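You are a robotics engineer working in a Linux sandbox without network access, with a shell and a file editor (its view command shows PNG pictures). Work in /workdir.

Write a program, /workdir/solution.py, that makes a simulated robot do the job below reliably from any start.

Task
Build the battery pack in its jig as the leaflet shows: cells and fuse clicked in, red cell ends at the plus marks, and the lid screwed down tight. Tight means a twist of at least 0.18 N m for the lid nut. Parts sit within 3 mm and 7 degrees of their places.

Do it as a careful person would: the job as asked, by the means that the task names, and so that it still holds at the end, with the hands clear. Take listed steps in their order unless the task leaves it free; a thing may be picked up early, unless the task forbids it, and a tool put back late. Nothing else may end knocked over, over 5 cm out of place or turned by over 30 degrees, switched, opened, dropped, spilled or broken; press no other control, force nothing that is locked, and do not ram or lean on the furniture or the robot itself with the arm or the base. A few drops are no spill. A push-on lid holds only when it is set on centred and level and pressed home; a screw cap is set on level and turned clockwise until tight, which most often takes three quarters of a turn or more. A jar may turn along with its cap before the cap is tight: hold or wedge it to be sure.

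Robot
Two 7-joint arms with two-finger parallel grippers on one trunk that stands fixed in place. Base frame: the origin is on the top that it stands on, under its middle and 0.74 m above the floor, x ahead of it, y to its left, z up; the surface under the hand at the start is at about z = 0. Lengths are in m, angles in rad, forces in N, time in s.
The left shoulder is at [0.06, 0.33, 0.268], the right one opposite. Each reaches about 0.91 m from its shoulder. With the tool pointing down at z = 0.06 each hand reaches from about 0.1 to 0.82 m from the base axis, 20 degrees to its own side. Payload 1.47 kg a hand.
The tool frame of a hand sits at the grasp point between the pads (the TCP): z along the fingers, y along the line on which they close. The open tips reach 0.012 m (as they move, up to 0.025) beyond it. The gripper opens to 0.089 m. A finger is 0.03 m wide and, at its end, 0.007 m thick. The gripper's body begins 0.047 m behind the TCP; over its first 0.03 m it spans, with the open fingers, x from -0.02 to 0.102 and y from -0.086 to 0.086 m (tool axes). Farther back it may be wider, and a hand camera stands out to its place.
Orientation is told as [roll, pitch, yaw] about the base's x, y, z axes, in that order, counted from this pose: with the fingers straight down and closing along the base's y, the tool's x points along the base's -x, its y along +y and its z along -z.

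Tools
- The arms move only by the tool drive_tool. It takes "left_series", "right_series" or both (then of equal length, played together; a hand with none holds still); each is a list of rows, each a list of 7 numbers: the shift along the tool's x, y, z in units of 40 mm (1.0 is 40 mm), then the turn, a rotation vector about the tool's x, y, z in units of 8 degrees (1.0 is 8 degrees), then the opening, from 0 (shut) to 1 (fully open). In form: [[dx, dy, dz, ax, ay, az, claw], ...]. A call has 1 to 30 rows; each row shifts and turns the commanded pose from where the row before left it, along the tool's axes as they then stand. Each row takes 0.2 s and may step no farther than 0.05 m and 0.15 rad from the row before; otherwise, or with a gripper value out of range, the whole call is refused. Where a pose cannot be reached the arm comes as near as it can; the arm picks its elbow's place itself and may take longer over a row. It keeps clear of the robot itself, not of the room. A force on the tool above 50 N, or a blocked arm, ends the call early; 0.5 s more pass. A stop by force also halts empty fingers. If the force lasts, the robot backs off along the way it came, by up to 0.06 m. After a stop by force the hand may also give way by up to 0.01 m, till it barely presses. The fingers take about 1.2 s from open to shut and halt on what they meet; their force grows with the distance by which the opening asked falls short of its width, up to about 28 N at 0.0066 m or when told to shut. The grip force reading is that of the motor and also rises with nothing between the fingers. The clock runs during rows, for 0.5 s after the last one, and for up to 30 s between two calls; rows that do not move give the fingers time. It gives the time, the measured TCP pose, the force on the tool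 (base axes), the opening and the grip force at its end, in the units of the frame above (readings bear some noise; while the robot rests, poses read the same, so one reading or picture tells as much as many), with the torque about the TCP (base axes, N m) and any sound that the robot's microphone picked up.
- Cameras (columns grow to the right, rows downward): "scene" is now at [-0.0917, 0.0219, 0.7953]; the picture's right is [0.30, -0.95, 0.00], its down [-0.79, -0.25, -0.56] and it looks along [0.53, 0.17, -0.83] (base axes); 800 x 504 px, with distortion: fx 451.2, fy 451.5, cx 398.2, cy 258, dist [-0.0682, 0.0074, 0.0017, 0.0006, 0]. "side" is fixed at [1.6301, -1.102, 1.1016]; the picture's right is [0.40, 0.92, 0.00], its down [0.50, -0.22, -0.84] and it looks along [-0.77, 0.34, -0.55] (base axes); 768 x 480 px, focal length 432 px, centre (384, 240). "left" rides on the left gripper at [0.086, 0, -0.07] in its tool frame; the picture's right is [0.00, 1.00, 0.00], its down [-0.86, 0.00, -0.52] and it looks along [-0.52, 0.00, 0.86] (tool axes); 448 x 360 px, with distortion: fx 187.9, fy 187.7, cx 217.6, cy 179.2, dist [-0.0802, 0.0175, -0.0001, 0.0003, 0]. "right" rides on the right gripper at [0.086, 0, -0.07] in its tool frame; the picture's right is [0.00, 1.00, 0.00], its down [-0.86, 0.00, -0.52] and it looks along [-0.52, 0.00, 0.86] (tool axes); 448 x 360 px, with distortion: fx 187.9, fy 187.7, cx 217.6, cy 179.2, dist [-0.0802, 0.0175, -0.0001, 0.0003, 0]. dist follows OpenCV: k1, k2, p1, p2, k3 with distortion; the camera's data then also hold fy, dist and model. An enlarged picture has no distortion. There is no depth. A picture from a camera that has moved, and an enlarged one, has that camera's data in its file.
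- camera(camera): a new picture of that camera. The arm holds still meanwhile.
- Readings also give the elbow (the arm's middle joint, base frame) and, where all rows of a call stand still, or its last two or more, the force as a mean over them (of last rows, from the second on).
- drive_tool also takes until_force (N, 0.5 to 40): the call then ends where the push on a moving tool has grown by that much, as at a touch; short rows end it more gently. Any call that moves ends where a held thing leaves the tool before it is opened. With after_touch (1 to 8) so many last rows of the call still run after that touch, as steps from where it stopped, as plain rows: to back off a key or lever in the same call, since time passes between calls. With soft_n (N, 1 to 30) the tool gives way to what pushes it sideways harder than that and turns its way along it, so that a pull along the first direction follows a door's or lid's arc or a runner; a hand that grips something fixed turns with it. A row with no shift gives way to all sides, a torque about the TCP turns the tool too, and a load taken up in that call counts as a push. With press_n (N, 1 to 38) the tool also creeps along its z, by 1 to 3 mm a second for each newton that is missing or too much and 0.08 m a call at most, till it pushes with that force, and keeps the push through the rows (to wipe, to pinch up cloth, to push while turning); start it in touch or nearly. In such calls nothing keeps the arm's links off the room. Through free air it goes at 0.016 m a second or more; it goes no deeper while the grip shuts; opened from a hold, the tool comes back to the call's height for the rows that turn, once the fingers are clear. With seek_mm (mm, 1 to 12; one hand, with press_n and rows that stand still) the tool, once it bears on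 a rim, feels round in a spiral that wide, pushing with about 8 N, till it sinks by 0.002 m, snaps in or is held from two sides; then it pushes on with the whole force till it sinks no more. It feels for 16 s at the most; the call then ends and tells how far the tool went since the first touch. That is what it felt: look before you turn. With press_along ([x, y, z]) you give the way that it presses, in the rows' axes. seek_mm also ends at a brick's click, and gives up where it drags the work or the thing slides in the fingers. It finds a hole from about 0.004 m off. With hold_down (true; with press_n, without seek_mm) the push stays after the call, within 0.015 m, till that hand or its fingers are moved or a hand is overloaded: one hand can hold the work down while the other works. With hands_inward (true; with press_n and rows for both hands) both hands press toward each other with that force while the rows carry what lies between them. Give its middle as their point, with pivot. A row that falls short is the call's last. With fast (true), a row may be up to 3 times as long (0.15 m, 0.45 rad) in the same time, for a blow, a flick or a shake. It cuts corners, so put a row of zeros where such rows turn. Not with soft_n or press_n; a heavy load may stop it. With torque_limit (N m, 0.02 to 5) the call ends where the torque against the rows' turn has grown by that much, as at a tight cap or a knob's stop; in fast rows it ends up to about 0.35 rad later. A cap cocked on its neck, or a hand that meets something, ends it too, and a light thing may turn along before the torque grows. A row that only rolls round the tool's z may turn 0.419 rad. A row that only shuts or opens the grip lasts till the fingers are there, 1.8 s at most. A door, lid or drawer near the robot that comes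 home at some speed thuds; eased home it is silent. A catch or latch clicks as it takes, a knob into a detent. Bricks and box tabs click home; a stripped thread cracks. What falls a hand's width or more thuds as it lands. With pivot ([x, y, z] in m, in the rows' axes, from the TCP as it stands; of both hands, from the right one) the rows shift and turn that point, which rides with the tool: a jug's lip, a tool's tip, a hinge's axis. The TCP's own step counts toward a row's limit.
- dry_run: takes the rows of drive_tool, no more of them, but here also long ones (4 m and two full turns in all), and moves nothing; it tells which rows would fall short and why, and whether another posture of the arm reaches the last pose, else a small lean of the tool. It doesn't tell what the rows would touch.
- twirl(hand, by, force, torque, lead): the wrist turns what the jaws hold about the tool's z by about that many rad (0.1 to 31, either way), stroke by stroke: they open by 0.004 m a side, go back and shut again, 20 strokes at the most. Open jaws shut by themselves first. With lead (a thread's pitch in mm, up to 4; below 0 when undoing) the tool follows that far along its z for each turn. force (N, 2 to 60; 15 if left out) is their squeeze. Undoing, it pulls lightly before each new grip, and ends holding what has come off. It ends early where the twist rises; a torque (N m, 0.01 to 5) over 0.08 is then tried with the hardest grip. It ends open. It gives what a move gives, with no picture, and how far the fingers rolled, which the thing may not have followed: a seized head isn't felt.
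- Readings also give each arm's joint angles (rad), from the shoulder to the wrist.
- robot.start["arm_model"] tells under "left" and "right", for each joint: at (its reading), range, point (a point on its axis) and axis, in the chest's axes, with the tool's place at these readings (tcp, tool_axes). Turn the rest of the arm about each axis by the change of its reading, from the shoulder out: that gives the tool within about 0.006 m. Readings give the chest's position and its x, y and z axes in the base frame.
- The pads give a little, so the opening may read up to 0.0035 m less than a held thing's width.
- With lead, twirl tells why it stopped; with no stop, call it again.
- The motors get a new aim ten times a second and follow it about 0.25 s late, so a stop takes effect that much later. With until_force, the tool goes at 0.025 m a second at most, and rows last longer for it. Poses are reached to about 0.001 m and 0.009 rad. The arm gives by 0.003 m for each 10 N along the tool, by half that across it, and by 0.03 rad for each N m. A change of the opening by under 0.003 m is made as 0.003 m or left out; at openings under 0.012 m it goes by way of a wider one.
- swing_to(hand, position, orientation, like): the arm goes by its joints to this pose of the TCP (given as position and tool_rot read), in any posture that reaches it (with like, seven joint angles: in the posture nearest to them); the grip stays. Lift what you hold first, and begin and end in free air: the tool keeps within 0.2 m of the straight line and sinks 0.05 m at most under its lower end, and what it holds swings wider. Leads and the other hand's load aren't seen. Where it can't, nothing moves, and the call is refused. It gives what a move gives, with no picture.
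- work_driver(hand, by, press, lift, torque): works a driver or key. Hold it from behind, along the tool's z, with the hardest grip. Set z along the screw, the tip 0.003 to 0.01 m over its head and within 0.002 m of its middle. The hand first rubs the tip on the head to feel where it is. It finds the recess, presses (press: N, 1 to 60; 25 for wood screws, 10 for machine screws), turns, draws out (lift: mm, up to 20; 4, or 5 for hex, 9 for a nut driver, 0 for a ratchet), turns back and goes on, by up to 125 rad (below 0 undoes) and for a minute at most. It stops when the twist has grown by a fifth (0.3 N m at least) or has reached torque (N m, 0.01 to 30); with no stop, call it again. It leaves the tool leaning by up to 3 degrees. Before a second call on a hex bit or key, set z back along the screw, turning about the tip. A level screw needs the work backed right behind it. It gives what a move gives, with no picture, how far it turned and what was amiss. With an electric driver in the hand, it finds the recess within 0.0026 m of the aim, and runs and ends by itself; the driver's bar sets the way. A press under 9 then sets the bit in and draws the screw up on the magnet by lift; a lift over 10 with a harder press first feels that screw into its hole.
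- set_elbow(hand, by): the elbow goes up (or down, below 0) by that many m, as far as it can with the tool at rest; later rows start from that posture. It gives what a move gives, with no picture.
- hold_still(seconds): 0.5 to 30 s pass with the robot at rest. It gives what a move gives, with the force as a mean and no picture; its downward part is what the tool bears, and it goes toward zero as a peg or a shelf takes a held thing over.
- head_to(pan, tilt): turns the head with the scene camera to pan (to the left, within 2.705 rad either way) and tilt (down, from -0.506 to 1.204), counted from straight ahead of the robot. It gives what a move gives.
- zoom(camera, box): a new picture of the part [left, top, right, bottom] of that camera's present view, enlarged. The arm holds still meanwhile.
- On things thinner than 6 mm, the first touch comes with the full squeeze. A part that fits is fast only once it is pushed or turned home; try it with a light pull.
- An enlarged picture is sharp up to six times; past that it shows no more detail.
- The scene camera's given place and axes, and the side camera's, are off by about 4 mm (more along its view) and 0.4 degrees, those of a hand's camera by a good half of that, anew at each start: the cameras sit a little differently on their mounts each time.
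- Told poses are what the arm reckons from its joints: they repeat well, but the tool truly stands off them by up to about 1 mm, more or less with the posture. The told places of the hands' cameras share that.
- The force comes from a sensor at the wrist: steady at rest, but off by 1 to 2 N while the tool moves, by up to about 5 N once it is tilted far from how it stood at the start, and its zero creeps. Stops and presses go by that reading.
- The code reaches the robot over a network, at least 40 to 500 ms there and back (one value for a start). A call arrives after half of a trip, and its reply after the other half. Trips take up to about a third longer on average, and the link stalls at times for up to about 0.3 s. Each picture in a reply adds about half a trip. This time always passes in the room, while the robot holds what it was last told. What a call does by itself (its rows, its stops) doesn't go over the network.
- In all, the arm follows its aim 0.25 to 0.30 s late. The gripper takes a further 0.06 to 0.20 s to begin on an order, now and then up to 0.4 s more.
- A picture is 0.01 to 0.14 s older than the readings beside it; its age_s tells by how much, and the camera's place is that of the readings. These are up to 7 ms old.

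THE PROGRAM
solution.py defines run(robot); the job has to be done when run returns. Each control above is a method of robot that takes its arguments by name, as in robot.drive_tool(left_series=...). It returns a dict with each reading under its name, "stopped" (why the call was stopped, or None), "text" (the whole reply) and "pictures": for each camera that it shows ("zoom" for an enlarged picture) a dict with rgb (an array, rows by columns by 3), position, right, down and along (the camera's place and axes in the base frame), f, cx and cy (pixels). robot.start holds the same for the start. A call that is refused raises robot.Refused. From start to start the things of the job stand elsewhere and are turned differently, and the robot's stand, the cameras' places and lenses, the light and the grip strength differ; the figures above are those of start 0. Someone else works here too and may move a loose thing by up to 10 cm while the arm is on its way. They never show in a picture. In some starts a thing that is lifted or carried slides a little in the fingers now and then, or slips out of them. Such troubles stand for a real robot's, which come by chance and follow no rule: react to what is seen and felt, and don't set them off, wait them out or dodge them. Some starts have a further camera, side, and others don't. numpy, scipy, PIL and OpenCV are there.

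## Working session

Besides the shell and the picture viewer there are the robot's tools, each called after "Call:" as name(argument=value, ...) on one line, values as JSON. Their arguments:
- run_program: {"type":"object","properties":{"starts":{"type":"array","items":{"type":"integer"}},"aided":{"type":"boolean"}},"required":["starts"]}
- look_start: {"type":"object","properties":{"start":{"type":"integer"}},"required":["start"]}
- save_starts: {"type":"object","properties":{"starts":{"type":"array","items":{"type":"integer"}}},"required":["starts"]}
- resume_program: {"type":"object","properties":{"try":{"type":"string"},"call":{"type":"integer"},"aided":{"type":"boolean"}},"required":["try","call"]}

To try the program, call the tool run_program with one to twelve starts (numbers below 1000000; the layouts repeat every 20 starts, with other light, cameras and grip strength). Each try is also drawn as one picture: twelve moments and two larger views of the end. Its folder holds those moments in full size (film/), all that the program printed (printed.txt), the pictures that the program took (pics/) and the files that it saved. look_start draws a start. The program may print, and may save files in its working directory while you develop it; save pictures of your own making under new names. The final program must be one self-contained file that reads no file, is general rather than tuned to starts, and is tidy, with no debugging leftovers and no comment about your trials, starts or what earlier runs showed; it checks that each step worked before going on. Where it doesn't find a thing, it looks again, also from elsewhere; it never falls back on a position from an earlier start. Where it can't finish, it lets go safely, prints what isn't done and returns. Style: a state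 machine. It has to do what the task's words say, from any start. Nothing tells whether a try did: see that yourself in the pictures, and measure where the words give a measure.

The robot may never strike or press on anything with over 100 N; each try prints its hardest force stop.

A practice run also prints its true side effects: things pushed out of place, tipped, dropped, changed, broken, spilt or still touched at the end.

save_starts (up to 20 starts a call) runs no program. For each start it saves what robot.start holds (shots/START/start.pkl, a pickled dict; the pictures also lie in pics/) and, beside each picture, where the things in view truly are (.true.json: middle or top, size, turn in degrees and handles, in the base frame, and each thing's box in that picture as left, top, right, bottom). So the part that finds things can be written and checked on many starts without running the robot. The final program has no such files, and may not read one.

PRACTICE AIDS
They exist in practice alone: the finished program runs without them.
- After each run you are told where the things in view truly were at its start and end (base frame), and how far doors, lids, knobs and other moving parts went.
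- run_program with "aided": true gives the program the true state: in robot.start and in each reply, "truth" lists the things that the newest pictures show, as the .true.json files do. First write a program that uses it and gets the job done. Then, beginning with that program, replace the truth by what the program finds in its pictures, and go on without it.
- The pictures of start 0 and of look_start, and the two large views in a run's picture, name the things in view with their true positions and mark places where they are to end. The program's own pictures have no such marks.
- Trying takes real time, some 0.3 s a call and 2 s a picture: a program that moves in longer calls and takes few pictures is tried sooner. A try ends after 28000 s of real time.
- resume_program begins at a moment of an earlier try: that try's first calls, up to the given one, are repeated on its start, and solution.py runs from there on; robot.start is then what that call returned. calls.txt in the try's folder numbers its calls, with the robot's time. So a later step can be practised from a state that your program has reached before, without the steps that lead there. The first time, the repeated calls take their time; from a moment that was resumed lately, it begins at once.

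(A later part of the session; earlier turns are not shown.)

```bash
cd /workdir && cat src/a_geom.py src/b_models.py
```

```text
import copy
import itertools
from dataclasses import dataclass
from functools import cached_property

import cv2
import numpy as np
from scipy.ndimage import gaussian_filter1d
from scipy.spatial.transform import Rotation

PI = np.pi
UP = np.array([0.0, 0.0, 1.0])


# ------------------------------------------------------------------ poses

def frame(at=(0, 0, 0), turn=(0, 0, 0)):
    """A pose from a place and a rotation vector or matrix."""
    pose = np.eye(4)
    pose[:3, :3] = turn if np.ndim(turn) == 2 else Rotation.from_rotvec(turn).as_matrix()
    pose[:3, 3] = at
    return pose


def inverse(pose):
    return np.linalg.inv(pose)


def moved(pose, points):
    return np.asarray(points) @ pose[:3, :3].T + pose[:3, 3]


def turn_of(pose):
    return Rotation.from_matrix(pose[:3, :3]).as_rotvec()


def twist_of(pose):
    return np.r_[pose[:3, 3], turn_of(pose)]


def nudged(pose, twist):
    """The pose shifted along and turned about its own axes."""
    return pose @ frame(twist[:3], twist[3:])


def shifted(pose, by):
    """The pose shifted along the base's axes."""
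    return frame(by) @ pose


def raised(pose, by):
    return shifted(pose, by * UP)


def spun(angle):
    return frame(turn=angle * UP)


def distance(one, other):
    return np.linalg.norm(one[:3, 3] - other[:3, 3])


def heading(pose):
    return np.arctan2(pose[1, 0], pose[0, 0])


def lowest(poses, points):
    """The height of the lowest of the points, for a pose or for each of many."""
    return (poses[..., 2, :3] @ points.T).min(-1) + poses[..., 2, 3]


def wrapped(angle):
    return (angle + PI) % (2 * PI) - PI


def unit(vectors):
    return vectors / (np.linalg.norm(vectors, axis=-1, keepdims=True) + 1e-12)


def dot(a, b):
    return (a * b).sum(-1)


# ------------------------------------------------------------------ shapes

WOOD, GREY, BLACK, BLUE, RED, GREEN, YELLOW, ORANGE, HAND = range(9)
PAINT = np.array([(200, 160, 105), (165, 165, 160), (40, 40, 40), (45, 110, 190), (190, 35, 30),
                  (25, 90, 50), (210, 170, 30), (230, 95, 30), (35, 35, 35)], float)


class Solid:
    """A convex prism of one colour: an anticlockwise outline drawn out from low to high."""

    def __init__(self, colour, outline, low, high, place=np.eye(4), smooth=False):
        flat = np.c_[outline, np.zeros(len(outline))]
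        bottom, top = moved(place, flat + low * UP), moved(place, flat + high * UP)
        axis = place[:3, 2]
        sides = unit(np.cross(np.roll(top, -1, 0) - top, axis))
        self.colour, self.drawing = colour, (outline, low, high, place, smooth)
        self.corners = np.r_[bottom, top]
        self.middle = self.corners.mean(0)
        self.radius = np.linalg.norm(self.corners - self.middle, axis=1).max()
        self.normals = np.r_[sides, [axis, -axis]]
        self.offsets = dot(self.normals, np.r_[top, [top[0], bottom[0]]])
        self.edges = []
        for k, side in enumerate(sides):
            after = (k + 1) % len(sides)
            self.edges += [(top[k], top[after], side, axis, False),
                           (bottom[k], bottom[after], side, -axis, False),
                           (bottom[k], top[k], side, sides[k - 1], smooth)]

    def placed(self, pose):
        outline, low, high, place, smooth = self.drawing
        return Solid(self.colour, outline, low, high, pose @ place, smooth)

    def depth(self, points):
        """How far inside the points lie; below 0 for those outside."""
        return (self.offsets - points @ self.normals.T).min(1)


def box(colour, x, y, z):
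    """A box; each extent is a pair of bounds, or a size about zero."""
    x, y, z = (sorted(e) if np.ndim(e) else (-e / 2, e / 2) for e in (x, y, z))
    return Solid(colour, [(x[0], y[0]), (x[1], y[0]), (x[1], y[1]), (x[0], y[1])], *z)


def rod(colour, radius, low, high, at=(0, 0, 0), along='z', sides=24):
    angles = np.linspace(0, 2 * PI, sides, endpoint=False)
    reach = 2 * radius / (1 + np.cos(PI / sides))
    place = frame(at, (0, PI / 2 if along == 'x' else 0, 0))
    return Solid(colour, reach * np.c_[np.cos(angles), np.sin(angles)], low, high, place, True)


class Shape:
    """Solids that belong together, with points spaced along their edges."""

    def __init__(self, solids, spacing=1.5):
        self.solids = solids
        self.corners = np.concatenate([solid.corners for solid in solids])
        self.core = (solids[0].corners + solids[0].middle) / 2
        rows = []
        for solid in solids:
            for start, end, one, other, smooth in solid.edges:
                count = int(np.ceil(np.linalg.norm(end - start) / spacing))
                rows += [np.r_[start + (end - start) * (k + 0.5) / count, unit(end - start),
                               one, other, smooth] for k in range(count)]
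        rows = np.array(rows)
        self.points, self.tangents, self.one_face, self.other_face = np.hsplit(rows[:, :12], 4)
        self.smooth = rows[:, 12] > 0


def cast(scene, eye, rays):
    """How far along the rays the first of the (shape, pose) pairs is met, and its colour."""
    depth, colour = np.full(len(rays), np.inf), np.full(len(rays), WOOD)
    for shape, pose in scene:
        origin, ways = moved(inverse(pose), eye), rays @ pose[:3, :3]
        aims = unit(ways)
        for solid in shape.solids:
            span = solid.middle - origin
            near = np.flatnonzero(span @ span - (aims @ span) ** 2 < solid.radius ** 2)
            if not len(near):
                continue
            rate = ways[near] @ solid.normals.T + 1e-12
            steps = (solid.offsets - solid.normals @ origin) / rate
            enter = np.where(rate < 0, steps, -np.inf).max(1)
            leave = np.where(rate > 0, steps, np.inf).min(1)
            hit = (enter > 0) & (enter < leave) & (enter < depth[near])
            depth[near[hit]], colour[near[hit]] = enter[hit], solid.colour
    return depth, colour


def intrudes(scene, points, slack=0.0):
    """Whether any of the points lies deeper than slack in any of the (shape, pose) pairs."""
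    for shape, pose in scene:
        inside = moved(inverse(pose), points)
        inside = inside[((inside > shape.corners.min(0)) & (inside < shape.corners.max(0))).all(1)]
        if len(inside) and any(solid.depth(inside).max() > slack for solid in shape.solids):
            return True
    return False


# ------------------------------------------------------------------ the kit

BAYS = [138 - 33 * k for k in range(8)]
STUDS = [(-176, 34), (176, -34), (176, 34), (-176, -34)]


def case_shape():
    """The empty case, with its origin under its middle and the plus marks toward -y."""
    solids = [box(GREY, 372, 92, (0, 4)), box(GREY, (183, 186), 92, (0, 26.5)),
              box(BLACK, (-166.8, -146.8), (17.1, 24.9), (4, 13))]
    for side in (-1, 1):
        solids += [box(GREY, 372, (side * 43, side * 45.6), (0, 26.5)),
                   box(GREY, (-186, -183), (side * 11, side * 45), (0, 26.5)),
                   rod(YELLOW, 2, 8, 15, (-128 + side * 9, side * 24, 0), sides=12)]
    for x in BAYS:
        solids += [box(BLACK, (x - 9.5, x + 9.5), 66, (4, 5.25)),
                   box(GREY, (x - 4.25, x + 4.25), (16.2, 20.4), (5, 6.65)),
                   box(RED, (x - 4.65, x + 4.65), (-24, -21.85), (5, 6.65)),
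                   box(RED, (x - 1.07, x + 1.07), (-27.6, -18.3), (5, 6.65)),
                   box(RED, (x - 7.75, x + 7.75), (-42.1, -35.8), (4, 22.5))]
        for side in (-1, 1):
            solids += [box(GREY, (x - 5.6, x + 5.6), (side * 33.3, side * 35.9), (4, 20.5)),
                       box(BLACK, (x - 12.35, x - 9.5), (side * 19.85, side * 30.2), (4, 15.1)),
                       box(BLACK, (x + 9.5, x + 12.35), (side * 19.85, side * 30.2), (4, 15.1))]
    for x, y in STUDS:
        solids += [rod(GREY, 7, 4, 26.5, (x, y, 0), sides=12), rod(GREY, 3, 26, 36.4, (x, y, 0), sides=8)]
    return Shape(solids, 3)


def nests_shape():
    """The jig with the rails, pegs and chocks that the parts are laid out on, in the case's frame."""
    solids = [box(WOOD, (-340, 337), (-106, 231), (-12, -2.5)), box(BLACK, (-320.5, -299.5), (-49, -41), (0, 9.5))]
    for side in (-1, 1):
        solids += [box(BLACK, (-264, -226), (-45 + side * 12, -45 + side * 18), (0, 6)),
                   box(GREY, (-274.5, -245.5), (35 + side * 10.5, 35 + side * 13.5), (0, 5)),
                   box(GREY, (-260 + side * 11.5, -260 + side * 14.5), (21.5, 48.5), (0, 5)),
                   box(BLACK, (10 + side * 106, 10 + side * 114), (110, 190), (0, 7.5))]
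        solids += [box(GREY, (side * 172, side * 193), (y * 47, y * 53), (0, 7)) for y in (-1, 1)]
        solids += [rod(BLACK, 2.5, 0, 6, (-266 + side * 31, y, 0), sides=8) for y in (115, 180)]
        solids += [box(BLACK, (x - 4, x + 4), (y + side * 8, y + side * 10.5), (0, 4))
                   for x in (246, 294) for y in range(-75, 200, 37)]
    return Shape(solids, 100)


CASE, NESTS = case_shape(), nests_shape()
TABLE = box(WOOD, (0, 1000), (-500, 600), (-5, 20))            # where the case may stand
AROUND_CASE = box(WOOD, (-390, 430), (-135, 330), (-11, 34))   # where parts may lie


@dataclass(eq=False)
class Pinch:
    """A way to hold a part."""
    axis: int                # the part's axis along which the fingers close
    centre: tuple            # the point between them
    width: float
    depth: float             # how far the fingertips should reach past that point


@dataclass(eq=False)
class Part:
    """A kind of part."""
    name: str
    shape: Shape
    colour: int              # the colour that it is spotted by
    pinches: list            # the usual one first
    lead_in: float           # from this height over its seat it may touch the case
    passed: float            # under this height it has passed every rim
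    twins: int = 1           # how many turns about its z leave it the same
    clicks: bool = False
    falls: tuple = ()        # the turns by which it may have toppled

    @property
    def size(self):
        """How far it reaches from its upright axis."""
        return np.linalg.norm(self.shape.corners[:, :2], axis=1).max()

    @property
    def underside(self):
        """Points among which its lowest is; the lid's clear plate is not in its shape."""
        return np.r_[self.shape.corners, LID_PLATE.corners] if self is LID else self.shape.corners


CELL = Part('cell',
            Shape([rod(BLUE, 8.9, -31.6, 22.3, along='x'), rod(RED, 8.9, 22.3, 31.4, along='x'),
                   rod(GREY, 7.2, -31.7, 0, along='x'), rod(GREY, 3.6, 0, 32.1, along='x', sides=12)]),
            BLUE, [*(Pinch(1, (x, 0, 0), 18, 6.8) for x in (0, -18, 18)), Pinch(0, (0, 0, 0), 65, 6.8)],
            lead_in=15.5, passed=10, clicks=True)
BOARD = Part('protection board',
             Shape([box(GREEN, 29.8, 60, (0, 1.8)), box(GREY, 20, 22.1, (1, 14.9)),
                    box(YELLOW, (-12.5, 0.5), (20.7, 27.6), (1, 8.6)),
                    *(rod(GREY, 3, 1, 1.82, (side * 9, side * 24, 0), sides=12) for side in (-1, 1))]),
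             GREEN, [Pinch(1, (0, 0, 12), 22, 3.5), Pinch(0, (0, 0, 1), 30, 2.5)], lead_in=7.5, passed=2.5)
FUSE = Part('fuse', Shape([box(RED, 18.2, 4.3, (8.1, 20)), box(GREY, 14, 1.3, (0, 8.2))], 0.8),
            RED, [Pinch(1, (4.5, 0, 16.5), 5, 2.4), Pinch(0, (0, 0, 15), 18.2, 4.5)],
            lead_in=7.5, passed=4.5, twins=2, clicks=True, falls=[(PI / 2, 0, 0), (0, PI / 2, 0), (0, PI, 0)])
MODULE = Part('output module',
              Shape([box(BLACK, 20, 18, (0, 19.9)), rod(GREY, 5.95, -16.4, 0, (0, 0, 12.2), 'x', 16)]),
              BLACK, [Pinch(1, (8, 0, 18), 18, 3), Pinch(1, (0, 0, 10), 18, 4),
                      Pinch(0, (-3.2, 0, 11), 26.4, 4)],
              lead_in=6.5, passed=2.5, falls=[(PI / 2, 0, 0), (-PI / 2, 0, 0), (0, PI / 2, 0), (0, PI, 0)])
LID = Part('lid',
           Shape([box(BLACK, 107.6, 13.4, (21.5, 28)),
                  *(box(BLACK, (side * 44.5, side * 54), 13.2, (3, 22)) for side in (-1, 1))]),
           BLACK, [Pinch(1, (0, 0, 25), 14, 7)], lead_in=10.5, passed=3, twins=2)
LID_PLATE = box(GREY, 372, 92, (0, 3))
NUT = Part('nut',
           Shape([rod(ORANGE, 13.1, 5.2, 15), rod(BLACK, 3.15, -0.02, 15.02, sides=12),
                  rod(ORANGE, 7.5, 1, 5.3, sides=12), rod(YELLOW, 7.5, 0, 1, sides=12)]),
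           ORANGE, [Pinch(1, (0, 0, 10), 25, 4.5)],
           lead_in=7.5, passed=5.2, twins=12, falls=[(0, PI / 2, 0), (0, PI, 0)])

# The leaflet's order: each part with its seat in the case.
STEPS = ([(CELL, frame((x, 0, 14.7), -PI / 2 * UP)) for x in BAYS]
         + [(BOARD, frame((-128, 0, 8.1))), (FUSE, frame((-156.8, 21, 5.5))),
            (MODULE, frame((-171, 0, 4.2))), (LID, frame((0, 0, 26.5)))]
         + [(NUT, frame((x, y, 29.5))) for x, y in STUDS])


# ------------------------------------------------------------------ the hand

FULL_GAP = 88.9
TIPS = frame((0, 0, 25))
OPEN_FINGERS = Shape([solid for side in (-1, 1) for solid in (
    box(BLACK, (-14.4, 13.1), (side * 44.45, side * 45.4), (-20, 10.3)),
    box(BLACK, (-16.8, 15.5), (side * 45.4, side * 51.7), (-20, 9.65)),
    box(BLACK, (-8.6, 7.9), (side * 51.7, side * 58.3), (-20, 0)))])


def hand_at(point, yaw, tilt=0.0):
    """The tool's pose with its fingertips at a point; a tilt above 0 lowers the camera."""
    return frame(point, yaw * UP) @ frame(turn=(0, PI - tilt, 0)) @ inverse(TIPS)


def finger_length(gap):
    """The fingertips' z in the tool's frame: the fingers draw back as they open."""
    return np.interp(gap, (26, 50, 70, 89), (25, 23, 19, 12.6))


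def hand_shape(gap):
    """What the hand may hide from its camera."""
    tip, inner = finger_length(gap), gap / 2
    solids = [box(HAND, (-20, 45), 120, (-65, -47))]
    for side in (-1, 1):
        solids += [box(HAND, 34, (side * (inner - 0.6), side * (inner + 8)), (tip - 60, tip + 0.6)),
                   box(HAND, 20, (side * inner, side * (inner + 15)), (tip - 60, tip - 6)),
                   box(HAND, 34, (side * (inner + 3), side * (inner + 35)), (tip - 70, tip - 33))]
    return Shape(solids, 200)


def hand_points(gap):
    """Points on the fingers and the gripper's body that must stay clear of things."""
    tip, inner = finger_length(gap), gap / 2
    layers = [(np.linspace(-16, 16, 14), inner + np.linspace(0, 7.2, 5), tip - np.array([0, 5, 10, 20, 30])),
              (np.linspace(-8, 8, 7), inner + np.array([10.5, 13.8]), tip - np.array([10.5, 15, 20, 30])),
              ((-16, 0, 16), inner + np.array([20, 30]), [tip - 37]),
              ((-20, 20, 60, 102), np.linspace(0, 86, 9), (-47, -77))]
    half = np.array([point for layer in layers for point in itertools.product(*layer)], float)
    return np.r_[half, half * (1, -1, 1)]
```

```bash
cd /workdir && cat src/c_view.py
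```

```text
# ------------------------------------------------------------------ seeing

TINT = np.array([(0.3, 0.3, 0.3), (0.71, 0.0, -0.71), (0.41, -0.82, 0.41)]).T
SHADES = [*enumerate(PAINT[:HAND]), (WOOD, (110, 80, 45)), (RED, (170, 80, 72)), (RED, (95, 28, 24)),
          (BLUE, (100, 140, 195)), (BLUE, (18, 42, 80)), (GREEN, (45, 80, 55)), (ORANGE, (130, 55, 22)),
          (ORANGE, (215, 112, 62)), (WOOD, (170, 140, 100)), (YELLOW, (205, 165, 60)), (BLUE, (80, 100, 140))]


def tint(rgb):
    """Colours as brightness and two hues, so that a shadow changes little but the first."""
    return np.log(rgb + 8.0) @ TINT


def white_balance(rgb):
    """Gains that make the gripper's housing, at a picture's foot, grey and the rest middling bright."""
    housing = rgb[-20:, 60:-60].reshape(-1, 3)
    peaks = housing.max(1)
    white = np.median(housing[peaks <= max(249, np.percentile(peaks, 5))], axis=0)
    return white[1] / white * 150 / np.median(rgb[30:200, 100:-100, 1])


class View:
    """A hand camera's picture without distortion, and where it was taken."""

    def __init__(self, picture, tool, gap, mount, balance):
        self.rgb, self.brightest = (picture['rgb'] * balance).astype(np.float32), 255 * balance
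        self.focal = picture['f']
        self.centre = np.array([picture['cx'], picture['cy']])
        self.size = np.array(self.rgb.shape[1::-1])
        self.tool, self.pose = tool, tool @ mount
        self.hand = [(hand_shape(gap), tool)]

    @cached_property
    def labels(self):
        """The nearest of the kit's colours, for each pixel."""
        colours, shades = map(np.array, zip(*SHADES))
        off = tint(cv2.GaussianBlur(self.rgb, (0, 0), 0.6))[:, :, None] - tint(np.minimum(shades, self.brightest))
        return colours[(np.square(off) @ (0.25, 1, 2)).argmin(2)]

    @property
    def eye(self):
        return self.pose[:3, 3]

    def project(self, points):
        """Pixels and depths of points in the base frame."""
        seen = moved(inverse(self.pose), points)
        depth = np.maximum(seen[..., 2], 1.0)
        return self.centre + self.focal * seen[..., :2] / depth[..., None], depth

    def rays(self, pixels):
        return np.c_[(pixels - self.centre) / self.focal, np.ones(len(pixels))] @ self.pose[:3, :3].T

    def on_level(self, pixels, height):
        rays = self.rays(pixels)
        return self.eye + rays * ((height - self.eye[2]) / np.minimum(rays[:, 2:], -1e-3))

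    def shows(self, pixels, margin=3):
        return ((pixels > margin) & (pixels < self.size - 1 - margin)).all(-1)

    def covered(self, scene, colour):
        """The pixels that a scene's solids of this colour account for."""
        mask = np.zeros(self.size[::-1], np.uint8)
        for shape, pose in scene:
            for solid in shape.solids:
                pixels, depth = self.project(moved(pose, solid.corners))
                if solid.colour == colour and depth.min() > 1:
                    cv2.fillConvexPoly(mask, cv2.convexHull(pixels.round().astype(np.int32)), 1)
        return cv2.dilate(mask, np.ones((5, 5), np.uint8)) > 0

    def colours(self, pixels):
        x, y = pixels.astype(np.float32).transpose(2, 0, 1)
        return cv2.remap(self.rgb, x, y, cv2.INTER_LINEAR, borderMode=cv2.BORDER_REPLICATE)


class Outline:
    """The points on a shape's edges where a view should show one colour meeting another."""

    def __init__(self, shape, pose, view, scenery):
        self.view = view
        sight = moved(inverse(pose), view.eye) - shape.points
        one, other = dot(shape.one_face, sight) > 0, dot(shape.other_face, sight) > 0
        keep = np.where(shape.smooth, one ^ other, one | other)
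        keep &= view.shows(view.project(moved(pose, shape.points))[0])
        self.points, self.tangents = shape.points[keep], shape.tangents[keep]
        pixels, depth, normals = self.drawn(pose)
        beside = 0.3 * view.focal / depth[:, None] * normals
        met, colours = cast([(shape, pose)] + view.hand + scenery, view.eye,
                            view.rays(np.r_[pixels, pixels + beside, pixels - beside]))
        _, ahead, behind = colours.reshape(3, -1)
        keep = (met[:len(depth)] > depth - 0.3) & (ahead != behind) & (ahead != HAND) & (behind != HAND)
        self.points, self.tangents = self.points[keep], self.tangents[keep]
        self.contrast = unit(tint(PAINT[ahead[keep]]) - tint(PAINT[behind[keep]]))

    def drawn(self, pose):
        pixels, depth = self.view.project(moved(pose, self.points))
        along = unit(self.view.project(moved(pose, self.points + 0.1 * self.tangents))[0] - pixels)
        return pixels, depth, np.c_[-along[:, 1], along[:, 0]]

    def search(self, pose, reach):
        """Look across each edge, up to reach mm, for the expected change of colour."""
        pixels, depth, self.normals = self.drawn(pose)
        scale = self.view.focal / depth
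        spacing = 0.5
        half = int((reach * np.median(scale) + 4) / spacing)
        steps = np.arange(-half, half + 1) * spacing
        lines = pixels[:, None] + steps[:, None] * self.normals[:, None]
        along = self.normals[:, None, ::-1] * (1.5, -1.5)
        rgb = sum(self.view.colours(lines + k * along) for k in (-1, 0, 1)) / 3
        slope = np.linalg.norm(gaussian_filter1d(rgb, 2, axis=1, order=1), axis=2) / spacing
        change = gaussian_filter1d(tint(rgb), 3, axis=1, order=1)
        strength = slope * np.maximum(dot(unit(change), self.contrast[:, None]), 0) ** 2
        nearness = 1 / (1 + (steps / (reach * scale[:, None] + 1)) ** 2)
        peak = (slope >= np.roll(slope, 1, 1)) & (slope > np.roll(slope, -1, 1)) & (abs(steps) < steps[-4])
        best = np.clip((peak * strength * nearness).argmax(1), 1, len(steps) - 2)
        rows = np.arange(len(best))
        before, top, after = (slope[rows, best + k] for k in (-1, 0, 1))
        fine = np.clip(0.5 * (before - after) / (before - 2 * top + after - 1e-6), -1, 1)
        self.found = pixels + (steps[best] + fine * spacing)[:, None] * self.normals
        self.trust = np.clip((strength[rows, best] - 2) / 6, 0, 1) * peak[rows, best]

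    def misses(self, pose):
        """How many mm the edges lie off the found ones, and how a twist of the pose changes that."""
        points = moved(pose, self.points)
        pixels, depth = self.view.project(points)
        slant = dot(self.normals, pixels - self.view.centre) / self.view.focal
        push = np.c_[self.normals, -slant] @ self.view.pose[:3, :3].T @ pose[:3, :3]
        miss = dot(self.normals, pixels - self.found) * depth / self.view.focal
        return miss, np.c_[push, np.cross(self.points, push)]


def fit(shape, pose, views, scenery, doubt, reaches=(3, 1.5, 0.7, 0.4)):
    """Bring a shape's edges onto those in the views.

    doubt holds how far the given pose may be off, along and about its own axes.
    Returns the pose and the share of the edges that were found where they belong.
    """
    start, hold = pose, np.diag(1 / np.square(doubt))
    for reach in reaches:
        outlines = [Outline(shape, pose, view, scenery) for view in views]
        outlines = [outline for outline in outlines if len(outline.points) > 5]
        if not outlines:
            return pose, 0.0
        for outline in outlines:
            outline.search(pose, reach)
        trust = np.concatenate([outline.trust for outline in outlines])
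        for width in reach * np.array([0.8, 0.5, 0.35, 0.3]):
            miss, slopes = map(np.concatenate, zip(*(outline.misses(pose) for outline in outlines)))
            weight = trust / (1 + (miss / width) ** 2) ** 2 * min(1, 40 / len(miss)) / (0.2 * reach) ** 2
            pose = nudged(pose, -np.linalg.solve(
                slopes.T @ (weight[:, None] * slopes) + hold,
                slopes.T @ (weight * miss) + hold @ twist_of(inverse(start) @ pose)))
    return pose, np.mean((abs(miss) < max(0.35, reaches[-1] / 2)) & (trust > 0.1))


def top_view(shape, rest, colour):
    """Points on a resting shape as seen from above, with their colours and weights.

    Points of no colour (-1) lie round it; the shape's own colour should not show there.
    The first point lies amid the widest patch of the own colour.
    """
    corners = moved(rest, shape.corners)
    low, high = corners.min(0), corners.max(0)
    spacing = np.sqrt(np.prod((high - low)[:2] + 10) / 4000)
    x, y = np.meshgrid(*(np.arange(low[k] - 5, high[k] + 5, spacing) for k in (0, 1)))
    eye = (low + high) / 2 + 5000 * UP
    rays = np.c_[x.ravel(), y.ravel(), np.full(x.size, (low[2] + high[2]) / 2)] - eye
    depth, colours = cast([(shape, rest)], eye, rays)
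    missed = np.isinf(depth)
    points = eye + rays * np.where(missed, 1, depth)[:, None]

    def inside(mask):
        return spacing * cv2.distanceTransform(mask.reshape(x.shape).astype(np.uint8), cv2.DIST_L2, 3).ravel()

    colours[abs(inside(missed) - 4.5) < 1.5] = -1
    chosen, weights = [(inside(colours == colour) - 0.02 * np.linalg.norm(rays[:, :2], axis=1)).argmax()], [0]
    for shown in set(colours) - {WOOD}:
        patch = inside(colours == shown)
        members = np.random.default_rng(0).permutation(np.flatnonzero(patch > 0.35 * patch.max()))
        members = list(members[:40 if shown in (colour, -1) else 15])
        weight = {colour: 1, -1: 0.5, GREY: 0.2}.get(shown, 0.4)
        chosen += members
        weights += [min(weight, 2 * (patch > 0).sum() / (colours == colour).sum()) / len(members)] * len(members)
    return points[chosen], colours[chosen], np.array(weights)


class Guesses:
    """The poses in a region at which a resting shape would explain the colours in some views."""

    def __init__(self, shape, colour, rest, views, scenery, region):
        self.views, self.colour = views, colour
        points, self.colours, self.weights = top_view(shape, rest, colour)
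        self.points, self.rest = points - points[0], shifted(rest, -points[0])
        self.explain(scenery)
        places = self.seeds(region, -moved(self.rest, shape.corners)[:, 2].min())
        count = max(24, int(np.linalg.norm(self.points, axis=1).max()))
        self.places = np.repeat(places, count, axis=0)
        self.yaws = np.tile(np.arange(count) * 2 * PI / count, len(places))
        self.rank()

    def explain(self, scenery):
        """Rate each pixel for each colour: 1 if it has it, -1 if not, 0 if that tells nothing."""
        self.evidence = []
        for view in self.views:
            maps = np.zeros((HAND + 1, *view.labels.shape), np.int8)
            for colour in set(self.colours) - {-1}:
                maps[colour] = np.where(view.labels == colour, ~view.covered(scenery, colour), -1)
            maps[-1] = -np.maximum(maps[self.colour], 0)
            self.evidence.append((maps, ~view.covered(view.hand, HAND)))

    def votes(self, points, colours):
        """The summed evidence for points of these colours, and how many views show each."""
        total = shown = 0
        for view, (maps, free) in zip(self.views, self.evidence):
            pixels = view.project(points)[0]
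            x, y = np.moveaxis(np.clip(pixels.round(), 0, view.size - 1).astype(int), -1, 0)
            seen = view.shows(pixels, 0) & free[y, x]
            total, shown = total + maps[colours, y, x] * seen, shown + seen
        return total, shown

    def seeds(self, region, height):
        """Places this high over the region's levels that have the shape's colour in two views or more."""
        places = []
        for view, (maps, free) in zip(self.views, self.evidence):
            pixels = np.argwhere((maps[self.colour] > 0) & free)[:, ::-1]
            pixels = pixels[::max(1, len(pixels) // 4000)]
            for level in np.arange(region.corners[:, 2].min() + 1, region.corners[:, 2].max(), 4):
                places.append(view.on_level(pixels, level + height))
        places = np.concatenate(places)
        places = places[region.depth(places - height * UP) > 0]
        places = places[np.unique((places / 3).round(), axis=0, return_index=True)[1]]
        total, shown = self.votes(places, self.colour)
        places = places[(total >= 2) & (total >= shown - 2)]
        return places[::len(places) // 3000 + 1]

    def rank(self):
        """Score the guesses, best first, and forget the poor ones."""
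        self.scores = np.zeros(len(self.yaws))
        for yaw in np.unique(self.yaws):
            some = self.yaws == yaw
            total, shown = self.votes(self.places[some, None] + moved(spun(yaw), self.points), self.colours)
            weights = self.weights * (self.colours >= 0)
            self.scores[some] = total @ self.weights / np.maximum(shown @ weights, 1.5 * weights.sum())
        self.keep(np.argsort(-self.scores)[:(self.scores > 0.15).sum()])

    def keep(self, some):
        self.places, self.yaws, self.scores = self.places[some], self.yaws[some], self.scores[some]

    def best(self):
        return frame(self.places[0], self.yaws[0] * UP) @ self.rest

    def drop_best(self, apart, turned):
        """Forget the best guess and those much like it."""
        self.keep((np.linalg.norm((self.places - self.places[0])[:, :2], axis=1) > apart)
                  | (abs(wrapped(self.yaws - self.yaws[0])) > turned))


def refine(shape, guess, views, scenery):
    """Fit a guessed shape as resting level or, if that is clearly better, as leaning on something."""
    grain = np.mean([(view.eye[2] - guess[2, 3]) / view.focal for view in views])
    reaches = (5, 3, 1.5, max(0.5, grain))
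    level = fit(shape, guess, views, scenery, np.r_[5, 5, 5, abs(guess[2, :3]) * 0.2 + 0.001], reaches)
    if level[1] > 0.5:
        return level
    leaning = fit(shape, guess, views, scenery, (5, 5, 5, 0.2, 0.2, 0.2), (8, 5) + reaches)
    return leaning if leaning[1] > level[1] + 0.2 else level


def spot(shape, colour, views, scenery, region, count=1, falls=()):
    """Find up to count things of a shape that rest in a region and that the scenery does not account for."""
    guesses = [Guesses(shape, colour, frame(turn=turn), views, scenery, region)
               for turn in [(0, 0, 0), *falls]]
    found, tried = [], []
    while len(found) < count:
        others = scenery + [(shape, pose) for pose in found]
        for some in guesses:
            for _ in range(5):
                best = max((merit for merit, _ in tried), default=0)
                if not len(some.scores) or some.scores[0] + 0.75 < best:
                    break
                pose, share = refine(shape, some.best(), views, others)
                merit = some.scores[0] + share - 0.08 * (some is not guesses[0])
                note(f'  spot {colour} score {some.scores[0]:.2f} share {share:.2f} at {pose[:3, 3].round(1)} {np.degrees(turn_of(pose)).round(0)}')
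                some.drop_best(*((6, 0.6) if share > 0.15 else (15, PI)))
                if share > 0.2 and merit > 0.8 and not intrudes(others, moved(pose, shape.core)):
                    tried.append((merit, pose))
                    if merit > 1.25:
                        break
        if not tried:
            break
        found.append(max(tried, key=lambda trial: trial[0])[1])
        tried = [trial for trial in tried if not intrudes([(shape, found[-1])], moved(trial[1], shape.core))]
        for some in guesses:
            some.explain(others + [(shape, found[-1])])
            some.rank()
    return found


def likeness(shape, rivals, views, scenery):
    """For each of some rival poses, the share of the pixels round them whose colour it explains."""
    corners = np.concatenate([moved(rival, shape.corners) for rival in rivals])
    shares = []
    for view in views:
        pixels = view.project(corners)[0]
        if view.shows(pixels.mean(0)):
            low, high = np.clip((pixels.min(0), pixels.max(0)), 0, view.size - 1)
            x, y = np.reshape(np.meshgrid(*np.linspace(low, high, 50).T), (2, -1)).round().astype(int)
            drawn = [cast([(shape, rival)] + view.hand + scenery, view.eye, view.rays(np.c_[x, y]))[1]
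                     for rival in rivals]
            shares.append(np.mean(drawn == view.labels[y, x], axis=1))
    return np.sum(shares, axis=0) / len(shares) if shares else np.zeros(len(rivals))


def likeliest(shape, pose, views, scenery, falls):
    """Of a pose and the other ways to rest there that look much like it, the one that suits the views best."""
    middle = shape.solids[0].middle
    level = pose[:3, abs(pose[2, :2]).argmin()]
    place = frame(moved(pose, middle), np.arctan2(level[1], level[0]) * UP)
    rivals = [place @ spun(k * PI / 2) @ frame(turn=turn) @ frame(-middle)
              for turn in [(0, 0, 0), *falls] for k in range(4)]
    rivals = [pose] + [rival for rival in rivals if np.linalg.norm(turn_of(inverse(pose) @ rival)) > 0.8]
    shares = likeness(shape, rivals, views, scenery)
    fits = [refine(shape, rival, views, scenery) for rival, share in zip(rivals, shares)
            if share > shares.max() - 0.05]
    rivals, edges = map(np.array, zip(*fits))
    merits = edges + 6 * likeness(shape, rivals, views, scenery) + 0.05 * (rivals[:, 2, 2] > 0.7)
    note('  rivals', *[f'{np.degrees(turn_of(rivals[k])).round()} {edges[k]:.2f} {merits[k] - merits.max():.2f};' for k in np.argsort(-merits)[:3]])
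    return rivals[merits.argmax()]
```

```bash
cd /workdir && cat src/d_arm.py
```

```text
# ------------------------------------------------------------------ the arm

SHOULDER = np.array([60.0, 330.0])
FINGERS_DOWN = np.diag([-1.0, 1.0, -1.0])


class Setback(Exception):
    """Something did not go as planned; the robot has to take a fresh look."""


def bearing(tool):
    """The direction from the shoulder to a pose, or to each of many."""
    return np.arctan2(tool[..., 1, 3] - SHOULDER[1], tool[..., 0, 3] - SHOULDER[0])


def wrist_roll(tool):
    """About what the last joint reads at a pose; 0 is the middle of its range."""
    return wrapped(np.arctan2(tool[..., 1, 1], tool[..., 0, 1]) + PI / 2 - bearing(tool))


def lean_off(tool):
    """How much farther outward the fingers point than suits the arm at that distance."""
    way = tool[..., :2, 3] - SHOULDER
    suited = np.interp(np.linalg.norm(way, axis=-1), (120, 180, 220, 640, 735, 850),
                       (-0.33, -0.2, 0, 0, 0.22, 0.65))
    return dot(tool[..., :2, 2], unit(way)) - suited


def path_between(start, goal, step):
    """Poses on the straight way to a goal, turning the way that the wrist can."""
    yaw = wrist_roll(goal) - wrist_roll(start) + bearing(goal) - bearing(start)
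    lean = turn_of(inverse(spun(yaw) @ start) @ goal)
    count = int(np.ceil(max(distance(start, goal) / step, (abs(yaw) + np.linalg.norm(lean)) / 0.12, 0.5)))
    return [frame(start[:3, 3] + (goal - start)[:3, 3] * share,
                  (spun(yaw * share) @ start @ frame(turn=lean * share))[:3, :3])
            for share in np.arange(1, count + 1) / count]


class Arm:
    """The left arm with its gripper and camera."""

    def __init__(self, robot):
        self.robot = robot
        self.opening = FULL_GAP  # the gap that the fingers are told to keep
        self.held = None         # the pinch, while they hold a part
        self.snapped = False     # whether a click was heard since this was last cleared
        self.mount = self.lens = self.balance = None
        self.read(robot.start)
        self.idle = self.force   # what the wrist felt before the last touch

    def read(self, reply):
        turn = Rotation.from_euler('xyz', reply['left_tool_rot']).as_matrix() @ FINGERS_DOWN
        self.pose = frame(1000 * np.array(reply['left_position']), turn)
        self.gap = 1000 * reply['left_width']
        self.force = np.array(reply['left_force'])
        self.joints = reply['left_joint angles']
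        self.stopped = reply['stopped'] or ''
        self.snapped |= 'snap' in reply['text']

    @property
    def push(self):
        """How hard the hand presses down."""
        return (self.force - self.idle)[2]

    def rows(self, poses):
        steps = (twist_of(inverse(a) @ b) for a, b in zip([self.pose] + poses, poses))
        return [[*map(float, step / np.repeat((40, np.radians(8)), 3)), float(self.opening / FULL_GAP)]
                for step in steps]

    def drive(self, poses, **options):
        rows = self.rows(poses)
        for first in range(0, len(rows), 30):
            self.read(self.robot.drive_tool(left_series=rows[first:first + 30], **options))
            if self.held and (self.gap < self.held.width - 3 or 'left the tool' in self.stopped):
                self.held = None
                raise Setback('the part slipped out of the fingers')
            if self.stopped:
                return

    def follow(self, path, leeway=15):
        """Move through free air and come to rest."""
        self.drive(path + path[-1:] * (len(path) > 2))
        if self.stopped or distance(self.pose, path[-1]) > leeway:
            raise Setback(f'the hand did not get where it should: {self.stopped or "out of reach"}')

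    def go(self, goal, step=35, leeway=15):
        self.follow(path_between(self.pose, goal, step), leeway)

    def feel(self, goal, step, force):
        """Move until the hand gets there or meets something; tell whether it met something."""
        self.idle = self.force
        self.drive(path_between(self.pose, goal, step), until_force=force)
        return bool(self.stopped)

    def seek(self, force):
        """Feel round for the way down from a rim; tell whether there was one."""
        self.drive([self.pose] * 2, press_n=force, seek_mm=4, press_along=(-self.pose[2, :3]).tolist())
        return self.snapped or 'sank' in self.stopped

    def ease(self):
        """Back off until the hand barely presses."""
        for _ in range(3):
            if self.push > 2.5:
                self.go(raised(self.pose, 0.35 * (self.push - 1)))

    def miss(self, goal):
        """How far the fingertips are from where they are at a goal, in the base's axes."""
        return ((self.pose - goal) @ TIPS)[:3, 3]

    def settle(self, goal, lever=0):
        """Work off the servos' errors, for points up to lever mm from the fingers."""
        for _ in range(8):
            error, miss = twist_of(inverse(self.pose @ TIPS) @ goal @ TIPS), self.miss(goal)
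            if np.linalg.norm(miss[:2]) < 0.25 and abs(miss[2]) < 1 and abs(error[5]) * lever < 0.3:
                return
            self.go(nudged(self.pose @ TIPS, 0.65 * error) @ inverse(TIPS))

    def lower(self, goal, pause, step, force):
        """Come down on a goal, taking exact aim pause mm over it; tell how much too high it ended."""
        if not self.feel(raised(goal, pause), 5, force + 1):
            self.settle(raised(goal, pause), 10)
            self.feel(goal, step, force)
        height = self.miss(goal)[2]
        self.ease()
        return height

    def comes_free(self):
        """Lift the held part a little; if it drags something along, put it back."""
        self.ease()
        start = self.pose
        self.go(raised(start, 4), 2)
        note(f'  pull {self.push:.2f}')
        if self.push > -2.8:
            return True
        self.go(start, 2)
        return False

    def bear_down(self, goal, passed, gently):
        """Press straight down, bit by bit, until it clicks; above the height passed, only that gently."""
        log = []
        for _ in range(35):
            miss = self.miss(goal)
            log.append(f'{miss[2]:.1f}:{self.push:.0f}')
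            if self.snapped or miss[2] < -3 or self.push > (gently if miss[2] > passed else 36):
                break
            self.go(shifted(self.pose, -1.5 * UP - 0.4 * miss * (1, 1, 0) * (self.push < 2)), 1)
        note('  bore', ' '.join(log), miss[:2].round(1), self.snapped)

    def grip(self, opening):
        self.opening = min(opening, FULL_GAP)
        self.drive([self.pose])

    def let_go(self):
        """Open the fingers just enough and draw them off upward."""
        self.held = None
        self.grip(self.gap + 3.5)
        self.go(raised(self.pose, 28), 5)

    def reaches(self, *poses):
        reply = self.robot.dry_run(left_series=self.rows(list(poses)))
        if 'short' in reply['text']: note('  dry', reply['text'][26:90])
        return 'fall short' not in reply['text']

    def swing(self, goal, hand='left'):
        """Go to a pose high over the table, with the elbow up and the wrist unwound."""
        side = 1 if hand == 'left' else -1
        like = [-bearing(goal) if side > 0 else 0, 0.2, 0, 1.2, 0, 1.0, side * wrist_roll(goal)]
        rot = Rotation.from_matrix(goal[:3, :3] @ FINGERS_DOWN).as_euler('xyz')
        self.read(self.robot.swing_to(hand=hand, position=(goal[:3, 3] / 1000).tolist(),
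                                      orientation=rot.tolist(), like=[float(q) for q in like]))

    def meet_camera(self):
        """Learn where the camera is said to sit, what it sees and how it shows colours."""
        self.lens = self.robot.camera(camera='left')['pictures']['left']
        axes = np.array([self.lens[axis] for axis in ('right', 'down', 'along')]).T
        told = frame(1000 * np.array(self.lens['position']), Rotation.from_matrix(axes).as_matrix())
        self.mount = inverse(self.pose) @ told
        self.balance = white_balance(self.lens['rgb'])

    def look(self, points):
        """An enlarged view that takes in these points, as far as the camera does."""
        seen = moved(inverse(self.pose @ self.mount), points)
        pixels = (self.lens['cx'], self.lens['cy']) + self.lens['f'] * seen[:, :2] / np.maximum(seen[:, 2:], 1)
        whole = np.array(self.lens['rgb'].shape[1::-1])
        low, high = np.clip((pixels.min(0), pixels.max(0)), 0, whole)
        half = whole / 2 * max(((high - low) / whole).max(), 0.2)
        middle = np.clip((low + high) / 2, half, whole - half)
        reply = self.robot.zoom(camera='left', box=np.r_[middle - half, middle + half].round().astype(int).tolist())
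        self.snapped |= 'snap' in reply['text']
        return View(reply['pictures']['zoom'], self.pose, self.gap, self.mount, self.balance)

    def calibrate(self, views):
        """Find where the camera truly sits from how the wide open fingers show in these views."""
        from_tool = [copy.copy(view) for view in views]
        for view in from_tool:
            view.pose, view.hand = self.mount, []
        fingers, share = fit(OPEN_FINGERS, np.eye(4), from_tool, [], (4, 4, 4, 1e-4, 1e-4, 1e-4),
                             (6, 4, 2, 1, 0.5))
        note('  fingers', fingers[:3, 3].round(2), round(share, 2))
        if share < 0.4:
            raise Setback('the fingers were not clear to see')
        self.mount = inverse(fingers) @ self.mount
        for view in views:
            view.pose = view.tool @ self.mount
```

```bash
cd /workdir && sed -n 1,280p src/e_job.py
```

```text
# ------------------------------------------------------------------ grips

TILTS = (0, 0.17, -0.17, 0.33, -0.33, 0.42, -0.5, -0.65, -0.9, -1.15)
DIP = frame((3.5, 0, 14.6), (0, -0.15, 0))     # from its seat: a cell with its minus end in the bay


def grips_on(part, pose):
    """The ways to take a part as it lies: the tool's poses, their pinches and how poor a hold each gives."""
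    found = []
    for twin, (rank, pinch) in itertools.product(range(part.twins), enumerate(part.pinches)):
        turned = pose @ spun(2 * PI * twin / part.twins)
        across = turned[:3, pinch.axis]
        if abs(across[2]) > 0.45:
            continue
        along = unit(np.cross(across, UP))
        centre = frame(moved(turned, pinch.centre), np.c_[along, across, np.cross(along, across)])
        hands = [(centre @ hand_at((0, 0, 0), yaw, tilt), abs(tilt)) for yaw in (0, PI) for tilt in TILTS]
        for aside, share in itertools.product((0, 4, -4, 8, -8, 12, -12), (1, 0.7, 0.4)):
            slip = frame((aside, 0, share * pinch.depth + TIPS[2, 3] - finger_length(pinch.width)))
            flaw = 2 * rank + abs(aside) / 4 + 2 * (1 - share) + 4 * abs(across[2])
            found += [(hand @ slip, turned, pinch, flaw + tilt) for hand, tilt in hands]
    return found


@dataclass
class Plan:
    """How a part is to be moved."""
    pinch: Pinch
    opening: float           # how wide the fingers come down on it
    source: np.ndarray       # where it lies
    hold: np.ndarray         # its pose in the tool's frame
    target: np.ndarray       # where it is to go

    @property
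    def take(self):
        return self.source @ inverse(self.hold)

    @property
    def put(self):
        return self.target @ inverse(self.hold)


def plans(part, pose, targets, scenery, level):
    """The plans that keep the hand clear of the scenery and of the jig's level, best first."""
    grips = grips_on(part, pose)
    if not grips or not targets:
        return
    takes, sources, pinches, flaws = map(np.array, zip(*grips))
    corners = {pinch: hand_points(pinch.width) for pinch in part.pinches}
    puts = np.array([target @ inverse(sources) @ takes for target in targets])
    costs = flaws + (wrist_roll(takes) ** 2 + wrist_roll(puts) ** 2) / 8 + 8 * abs(lean_off(takes))
    costs += 8 * np.maximum(-lean_off(puts) - 0.4, 0)
    for pinch in part.pinches:
        some = pinches == pinch
        room = np.minimum(lowest(takes[some], corners[pinch]) - min(level, lowest(pose, part.underside)),
                          lowest(puts[:, some], corners[pinch]) - level)
        costs[:, some] += np.where(room > 0, np.maximum(1 - room / 2, 0), np.inf)
    costs[-puts[:, :, 2, 2] < 0.35] = np.inf
    for index in np.argsort(costs, axis=None)[:min(600, np.isfinite(costs).sum())]:
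        which, k = np.unravel_index(index, costs.shape)
        width = pinches[k].width
        shut = hand_points(width + 2)
        if intrudes(scenery, np.r_[moved(puts[which, k], shut), moved(takes[k], shut)], 0.3):
            continue
        for spare, margin in ((12, 3), (7, 2), (3.5, 0)):
            if not intrudes(scenery + [(part.shape, pose)], moved(takes[k], hand_points(width + spare + margin))):
                yield Plan(pinches[k], width + spare, sources[k], inverse(takes[k]) @ sources[k], targets[which])
                break


def on_handle(part, pose, lid):
    """Poses on the lid's handle for a toppled part: a quarter turn nearer to upright, and as it lies.

    The handle stands free, so that the hand can lean far there. As it lies, the part is set
    with the side that has to come up toward the robot, which is how the arm can turn it.
    """
    upper = pose[2, :3]
    rising = UP if abs(upper[2]) < 0.7 else np.array([1.0, 0, 0])
    upper = np.sign(upper) * (abs(upper) == abs(upper).max())
    lying = frame(turn=np.array([-rising, np.cross(rising, upper), upper]))
    outward = heading(lid) + PI * (np.cos(heading(lid) - bearing(lid)) < 0)
    middle = part.pinches[-1].centre

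    def laid(attitude):
        at = moved(lid, LID.shape.corners[:, 2].max() * UP) - moved(attitude, middle) * (1, 1, 0)
        return raised(shifted(attitude, at), -lowest(attitude, part.shape.corners))

    turned = frame(turn=(0, PI / 2, 0)) @ lying
    return [laid(spun(outward + k * PI / 2) @ turned) for k in range(4)], [laid(spun(outward) @ lying)]


# ------------------------------------------------------------------ the job

PATIENCE = 8             # setbacks that one step may meet
NUT_TORQUE = 0.3         # N m
NUT_START = 4.2          # a nut's height over the lid when its thread is about to catch
# Rows of places to look from: the fingertips' y and z, and the hand's tilt.
LOOKOUTS = [(155, 210, -0.3), (190, 170, -0.2), (100, 230, -0.4), (150, 240, 0.05)]


def around(pose, radius):
    return pose[:3, 3] + radius * np.r_[np.eye(3), -np.eye(3)]


class Job:
    """A state machine: each state is a method that acts, checks and returns the next state."""

    def __init__(self, robot):
        self.robot, self.arm = robot, Arm(robot)
        self.done = 0            # how many of the steps are done
        self.setbacks = 0        # how many the present step has met
        self.stopovers = 0       # how often its part was set down for a new grip
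        self.tries = 0           # how often it has missed its seat since it was picked up
        self.pressed = False     # whether it was pressed from above since then
        self.case = None         # the case's pose
        self.loose = []          # (part, pose) of those that lie about
        self.nests = {}          # where each kind was first seen
        self.mirages = []        # (shape, pose) of sightings that a close look did not bear out
        self.plan = None

    def run(self):
        state = self.prepare
        while state:
            try:
                state = state()
            except (Setback, self.robot.Refused) as setback:
                print(f'step {self.done + 1}: {setback}')
                self.setbacks += 1
                state = self.recover if self.setbacks <= PATIENCE else self.give_up

    # What is known.

    @property
    def part(self):
        return STEPS[self.done][0]

    @property
    def seat(self):
        return self.case @ STEPS[self.done][1]

    @property
    def home(self):
        """The tool's pose when the held part is in its seat."""
        return self.seat @ inverse(self.plan.hold)

    def pack(self):
        return [(part.shape, self.case @ seat) for part, seat in STEPS[:self.done]]

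    def scenery(self):
        loose = [(part.shape, pose) for part, pose in self.loose]
        return [(CASE, self.case), (NESTS, self.case)] + self.pack() + loose

    def lid(self):
        """Where the lid is, if that is known."""
        return next((pose for shape, pose in self.scenery() if shape is LID.shape), None)

    def in_seat(self, pose):
        """Whether the present part, at this pose, is in its seat or only short of being home."""
        off = inverse(self.seat) @ pose
        turned = abs(wrapped(heading(off) * self.part.twins)) / self.part.twins
        return (np.linalg.norm(off[:2, 3]) < 3.5 and abs(off[2, 3]) < self.part.passed + 1.5
                and off[2, 2] > 0.99 and (turned < 0.1 or self.part is NUT))

    # Moving about and looking.

    def over(self, tool):
        """The pose over this one at which the hand and its load clear everything."""
        top = max(moved(pose, shape.corners)[:, 2].max() for shape, pose in self.scenery())
        points = hand_points(self.arm.opening)
        if self.arm.held:
            points = np.r_[points, moved(self.plan.hold, self.part.underside)]
        return raised(tool, top + 9 - lowest(tool, points))

    def rise(self):
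        clear = self.over(self.arm.pose)
        if clear[2, 3] > self.arm.pose[2, 3] + 3:
            self.arm.go(clear, 12)

    def travel(self, tool, leeway=15):
        """Go to the pose over this one, keeping over everything on the way."""
        self.rise()
        path = path_between(self.arm.pose, self.over(tool), 28)
        self.arm.follow([max(pose, self.over(pose), key=lambda one: one[2, 3]) for pose in path], leeway)

    def upright_grip(self, point):
        """The upright tool pose with the fingertips at this point of the seated part."""
        poses = [self.seat @ hand_at(point, yaw) for yaw in (0, PI)]
        return min(poses, key=lambda pose: abs(wrist_roll(pose)))

    def check_case(self, views, others, finest=0.5):
        """Measure the case afresh: the jig is loose, and the arm errs differently in each place."""
        case, share = fit(CASE, self.case, views, self.pack() + others,
                          (2, 2, 1, 1e-4, 1e-4, 0.004), (4, 2, 1, finest))
        note(f'  case {(twist_of(inverse(self.case) @ case) * (1, 1, 1, 1e3, 1e3, 1e3)).round(1)[[0, 1, 2, 5]]} share {share:.2f}')
        if share < 0.2:
            raise Setback('the case is not where it was')
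        self.case = case

    def search(self, part, views, count):
        falls = part.falls if self.setbacks and part is self.part else ()
        poses = spot(part.shape, part.colour, views, self.scenery() + self.mirages,
                     AROUND_CASE.placed(self.case), count, falls)
        if part is MODULE or falls:
            poses = [likeliest(part.shape, pose, views, self.scenery(), falls) for pose in poses]
        if part is CELL:
            poses = [frame(pose[:3, 3], heading(pose) * UP) @ frame(turn=(0, -np.arcsin(pose[2, 0]), 0))
                     for pose in poses]
        return poses

    def standing(self, height):
        """Whether the part shows in its seat, at about that height over it."""
        part, views = self.part, [self.arm.look(around(self.seat, 60))]
        pose, share = fit(part.shape, raised(self.seat, height), views, self.scenery(),
                          (1, 1, 1, 0.01, 0.01, 0.02), (3, 1.5, 0.7, 0.5))
        off = (inverse(self.seat) @ pose)[:3, 3] - height * UP
        note(f'  stands {off.round(1)} share {share:.2f}')
        if part.twins == 1 and likeness(part.shape, [pose, pose @ spun(PI)], views, self.scenery()).argmax():
            raise Setback(f'the {part.name} is the wrong way round')
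        return share > 0.3 and np.linalg.norm(off[:2]) < 3.5 and abs(off[2]) < (5 if self.pressed else 3)

    def choose_plan(self, pose):
        """Plan to take the part to its seat or, if no grip suits that, to a place for a new grip."""
        part = self.part
        nests = [nest @ spun(turn) for nest in self.nests.get(part, []) for turn in (0, PI * (part is CELL))
                 if distance(nest, pose) > 5 or pose[2, 2] < 0.9]
        nests = [nest for nest in nests if not intrudes(
            [(kind.shape, other) for kind, other in self.loose], moved(nest, part.shape.points * 1.2))]
        choices = [[self.seat], nests]
        if pose[2, 2] < 0.7 and self.lid() is not None:
            turned, lying = on_handle(part, pose, self.lid())
            choices += [turned * bool(part is not FUSE or pose[2, 2] < -0.7), lying]
        for targets in choices:
            feasible = plans(part, pose, targets, self.scenery(), self.case[2, 3])
            for plan in itertools.islice(feasible, 0, 40, 1 + self.setbacks // 2):
                if self.arm.reaches(self.over(plan.take), plan.take, self.over(plan.put), plan.put):
                    self.plan, self.arm.opening = plan, plan.opening
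                    note(f'  plan to {plan.target[:3, 3].round(0)} pinch {part.pinches.index(plan.pinch)} open {plan.opening} hold {(inverse(TIPS) @ plan.hold)[:3, 3].round(1)} z {plan.take[:3, 2].round(2)} {plan.put[:3, 2].round(2)}')
                    return
        raise Setback(f'there is no room to take the {part.name}')

    # The states.

    def prepare(self):
        self.arm.swing(hand_at((400, -300, 395), PI), 'right')
        return self.survey

    def survey(self):
        """Find the case and every part that is still to go in."""
        arm, views = self.arm, []
        y, z, tilt = LOOKOUTS[max(0, self.setbacks - 1) % len(LOOKOUTS)]
        arm.swing(hand_at((560, y, z), -PI / 2, tilt))
        arm.grip(FULL_GAP)
        if arm.mount is None:
            arm.meet_camera()
        for x in (700, 590, 480, 370, 260, 170):
            arm.go(hand_at((x, y, z), -PI / 2, tilt), leeway=100)
            views.append(arm.look(moved(arm.pose, [(0, 75, 0), (0, -75, 0), (100, 0, 15), (-25, 0, 5)])))
        if self.case is None:
            arm.calibrate(views)
        pack = Shape(CASE.solids + [solid.placed(seat) for part, seat in STEPS[:self.done]
                                    for solid in part.shape.solids], 3)
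        cases = spot(pack, {CELL: RED, NUT: BLACK}.get(self.part, BLUE), views, [], TABLE)
        if cases:
            self.case = frame(cases[0][:3, 3], heading(cases[0]) * UP)
        elif self.case is None:
            raise Setback('the case is not in sight')
        else:
            self.check_case(views, [], 1.2)
        self.loose = []
        wanted = [part for part, _ in STEPS[self.done:]]
        for part in (CELL, BOARD, NUT, LID, MODULE, FUSE):
            if part in wanted:
                poses = self.search(part, views, wanted.count(part))
                self.loose += [(part, pose) for pose in poses]
                self.nests[part] = self.nests.get(part) or [pose for pose in poses if pose[2, 2] > 0.99]
        return self.approach

    def approach(self):
```

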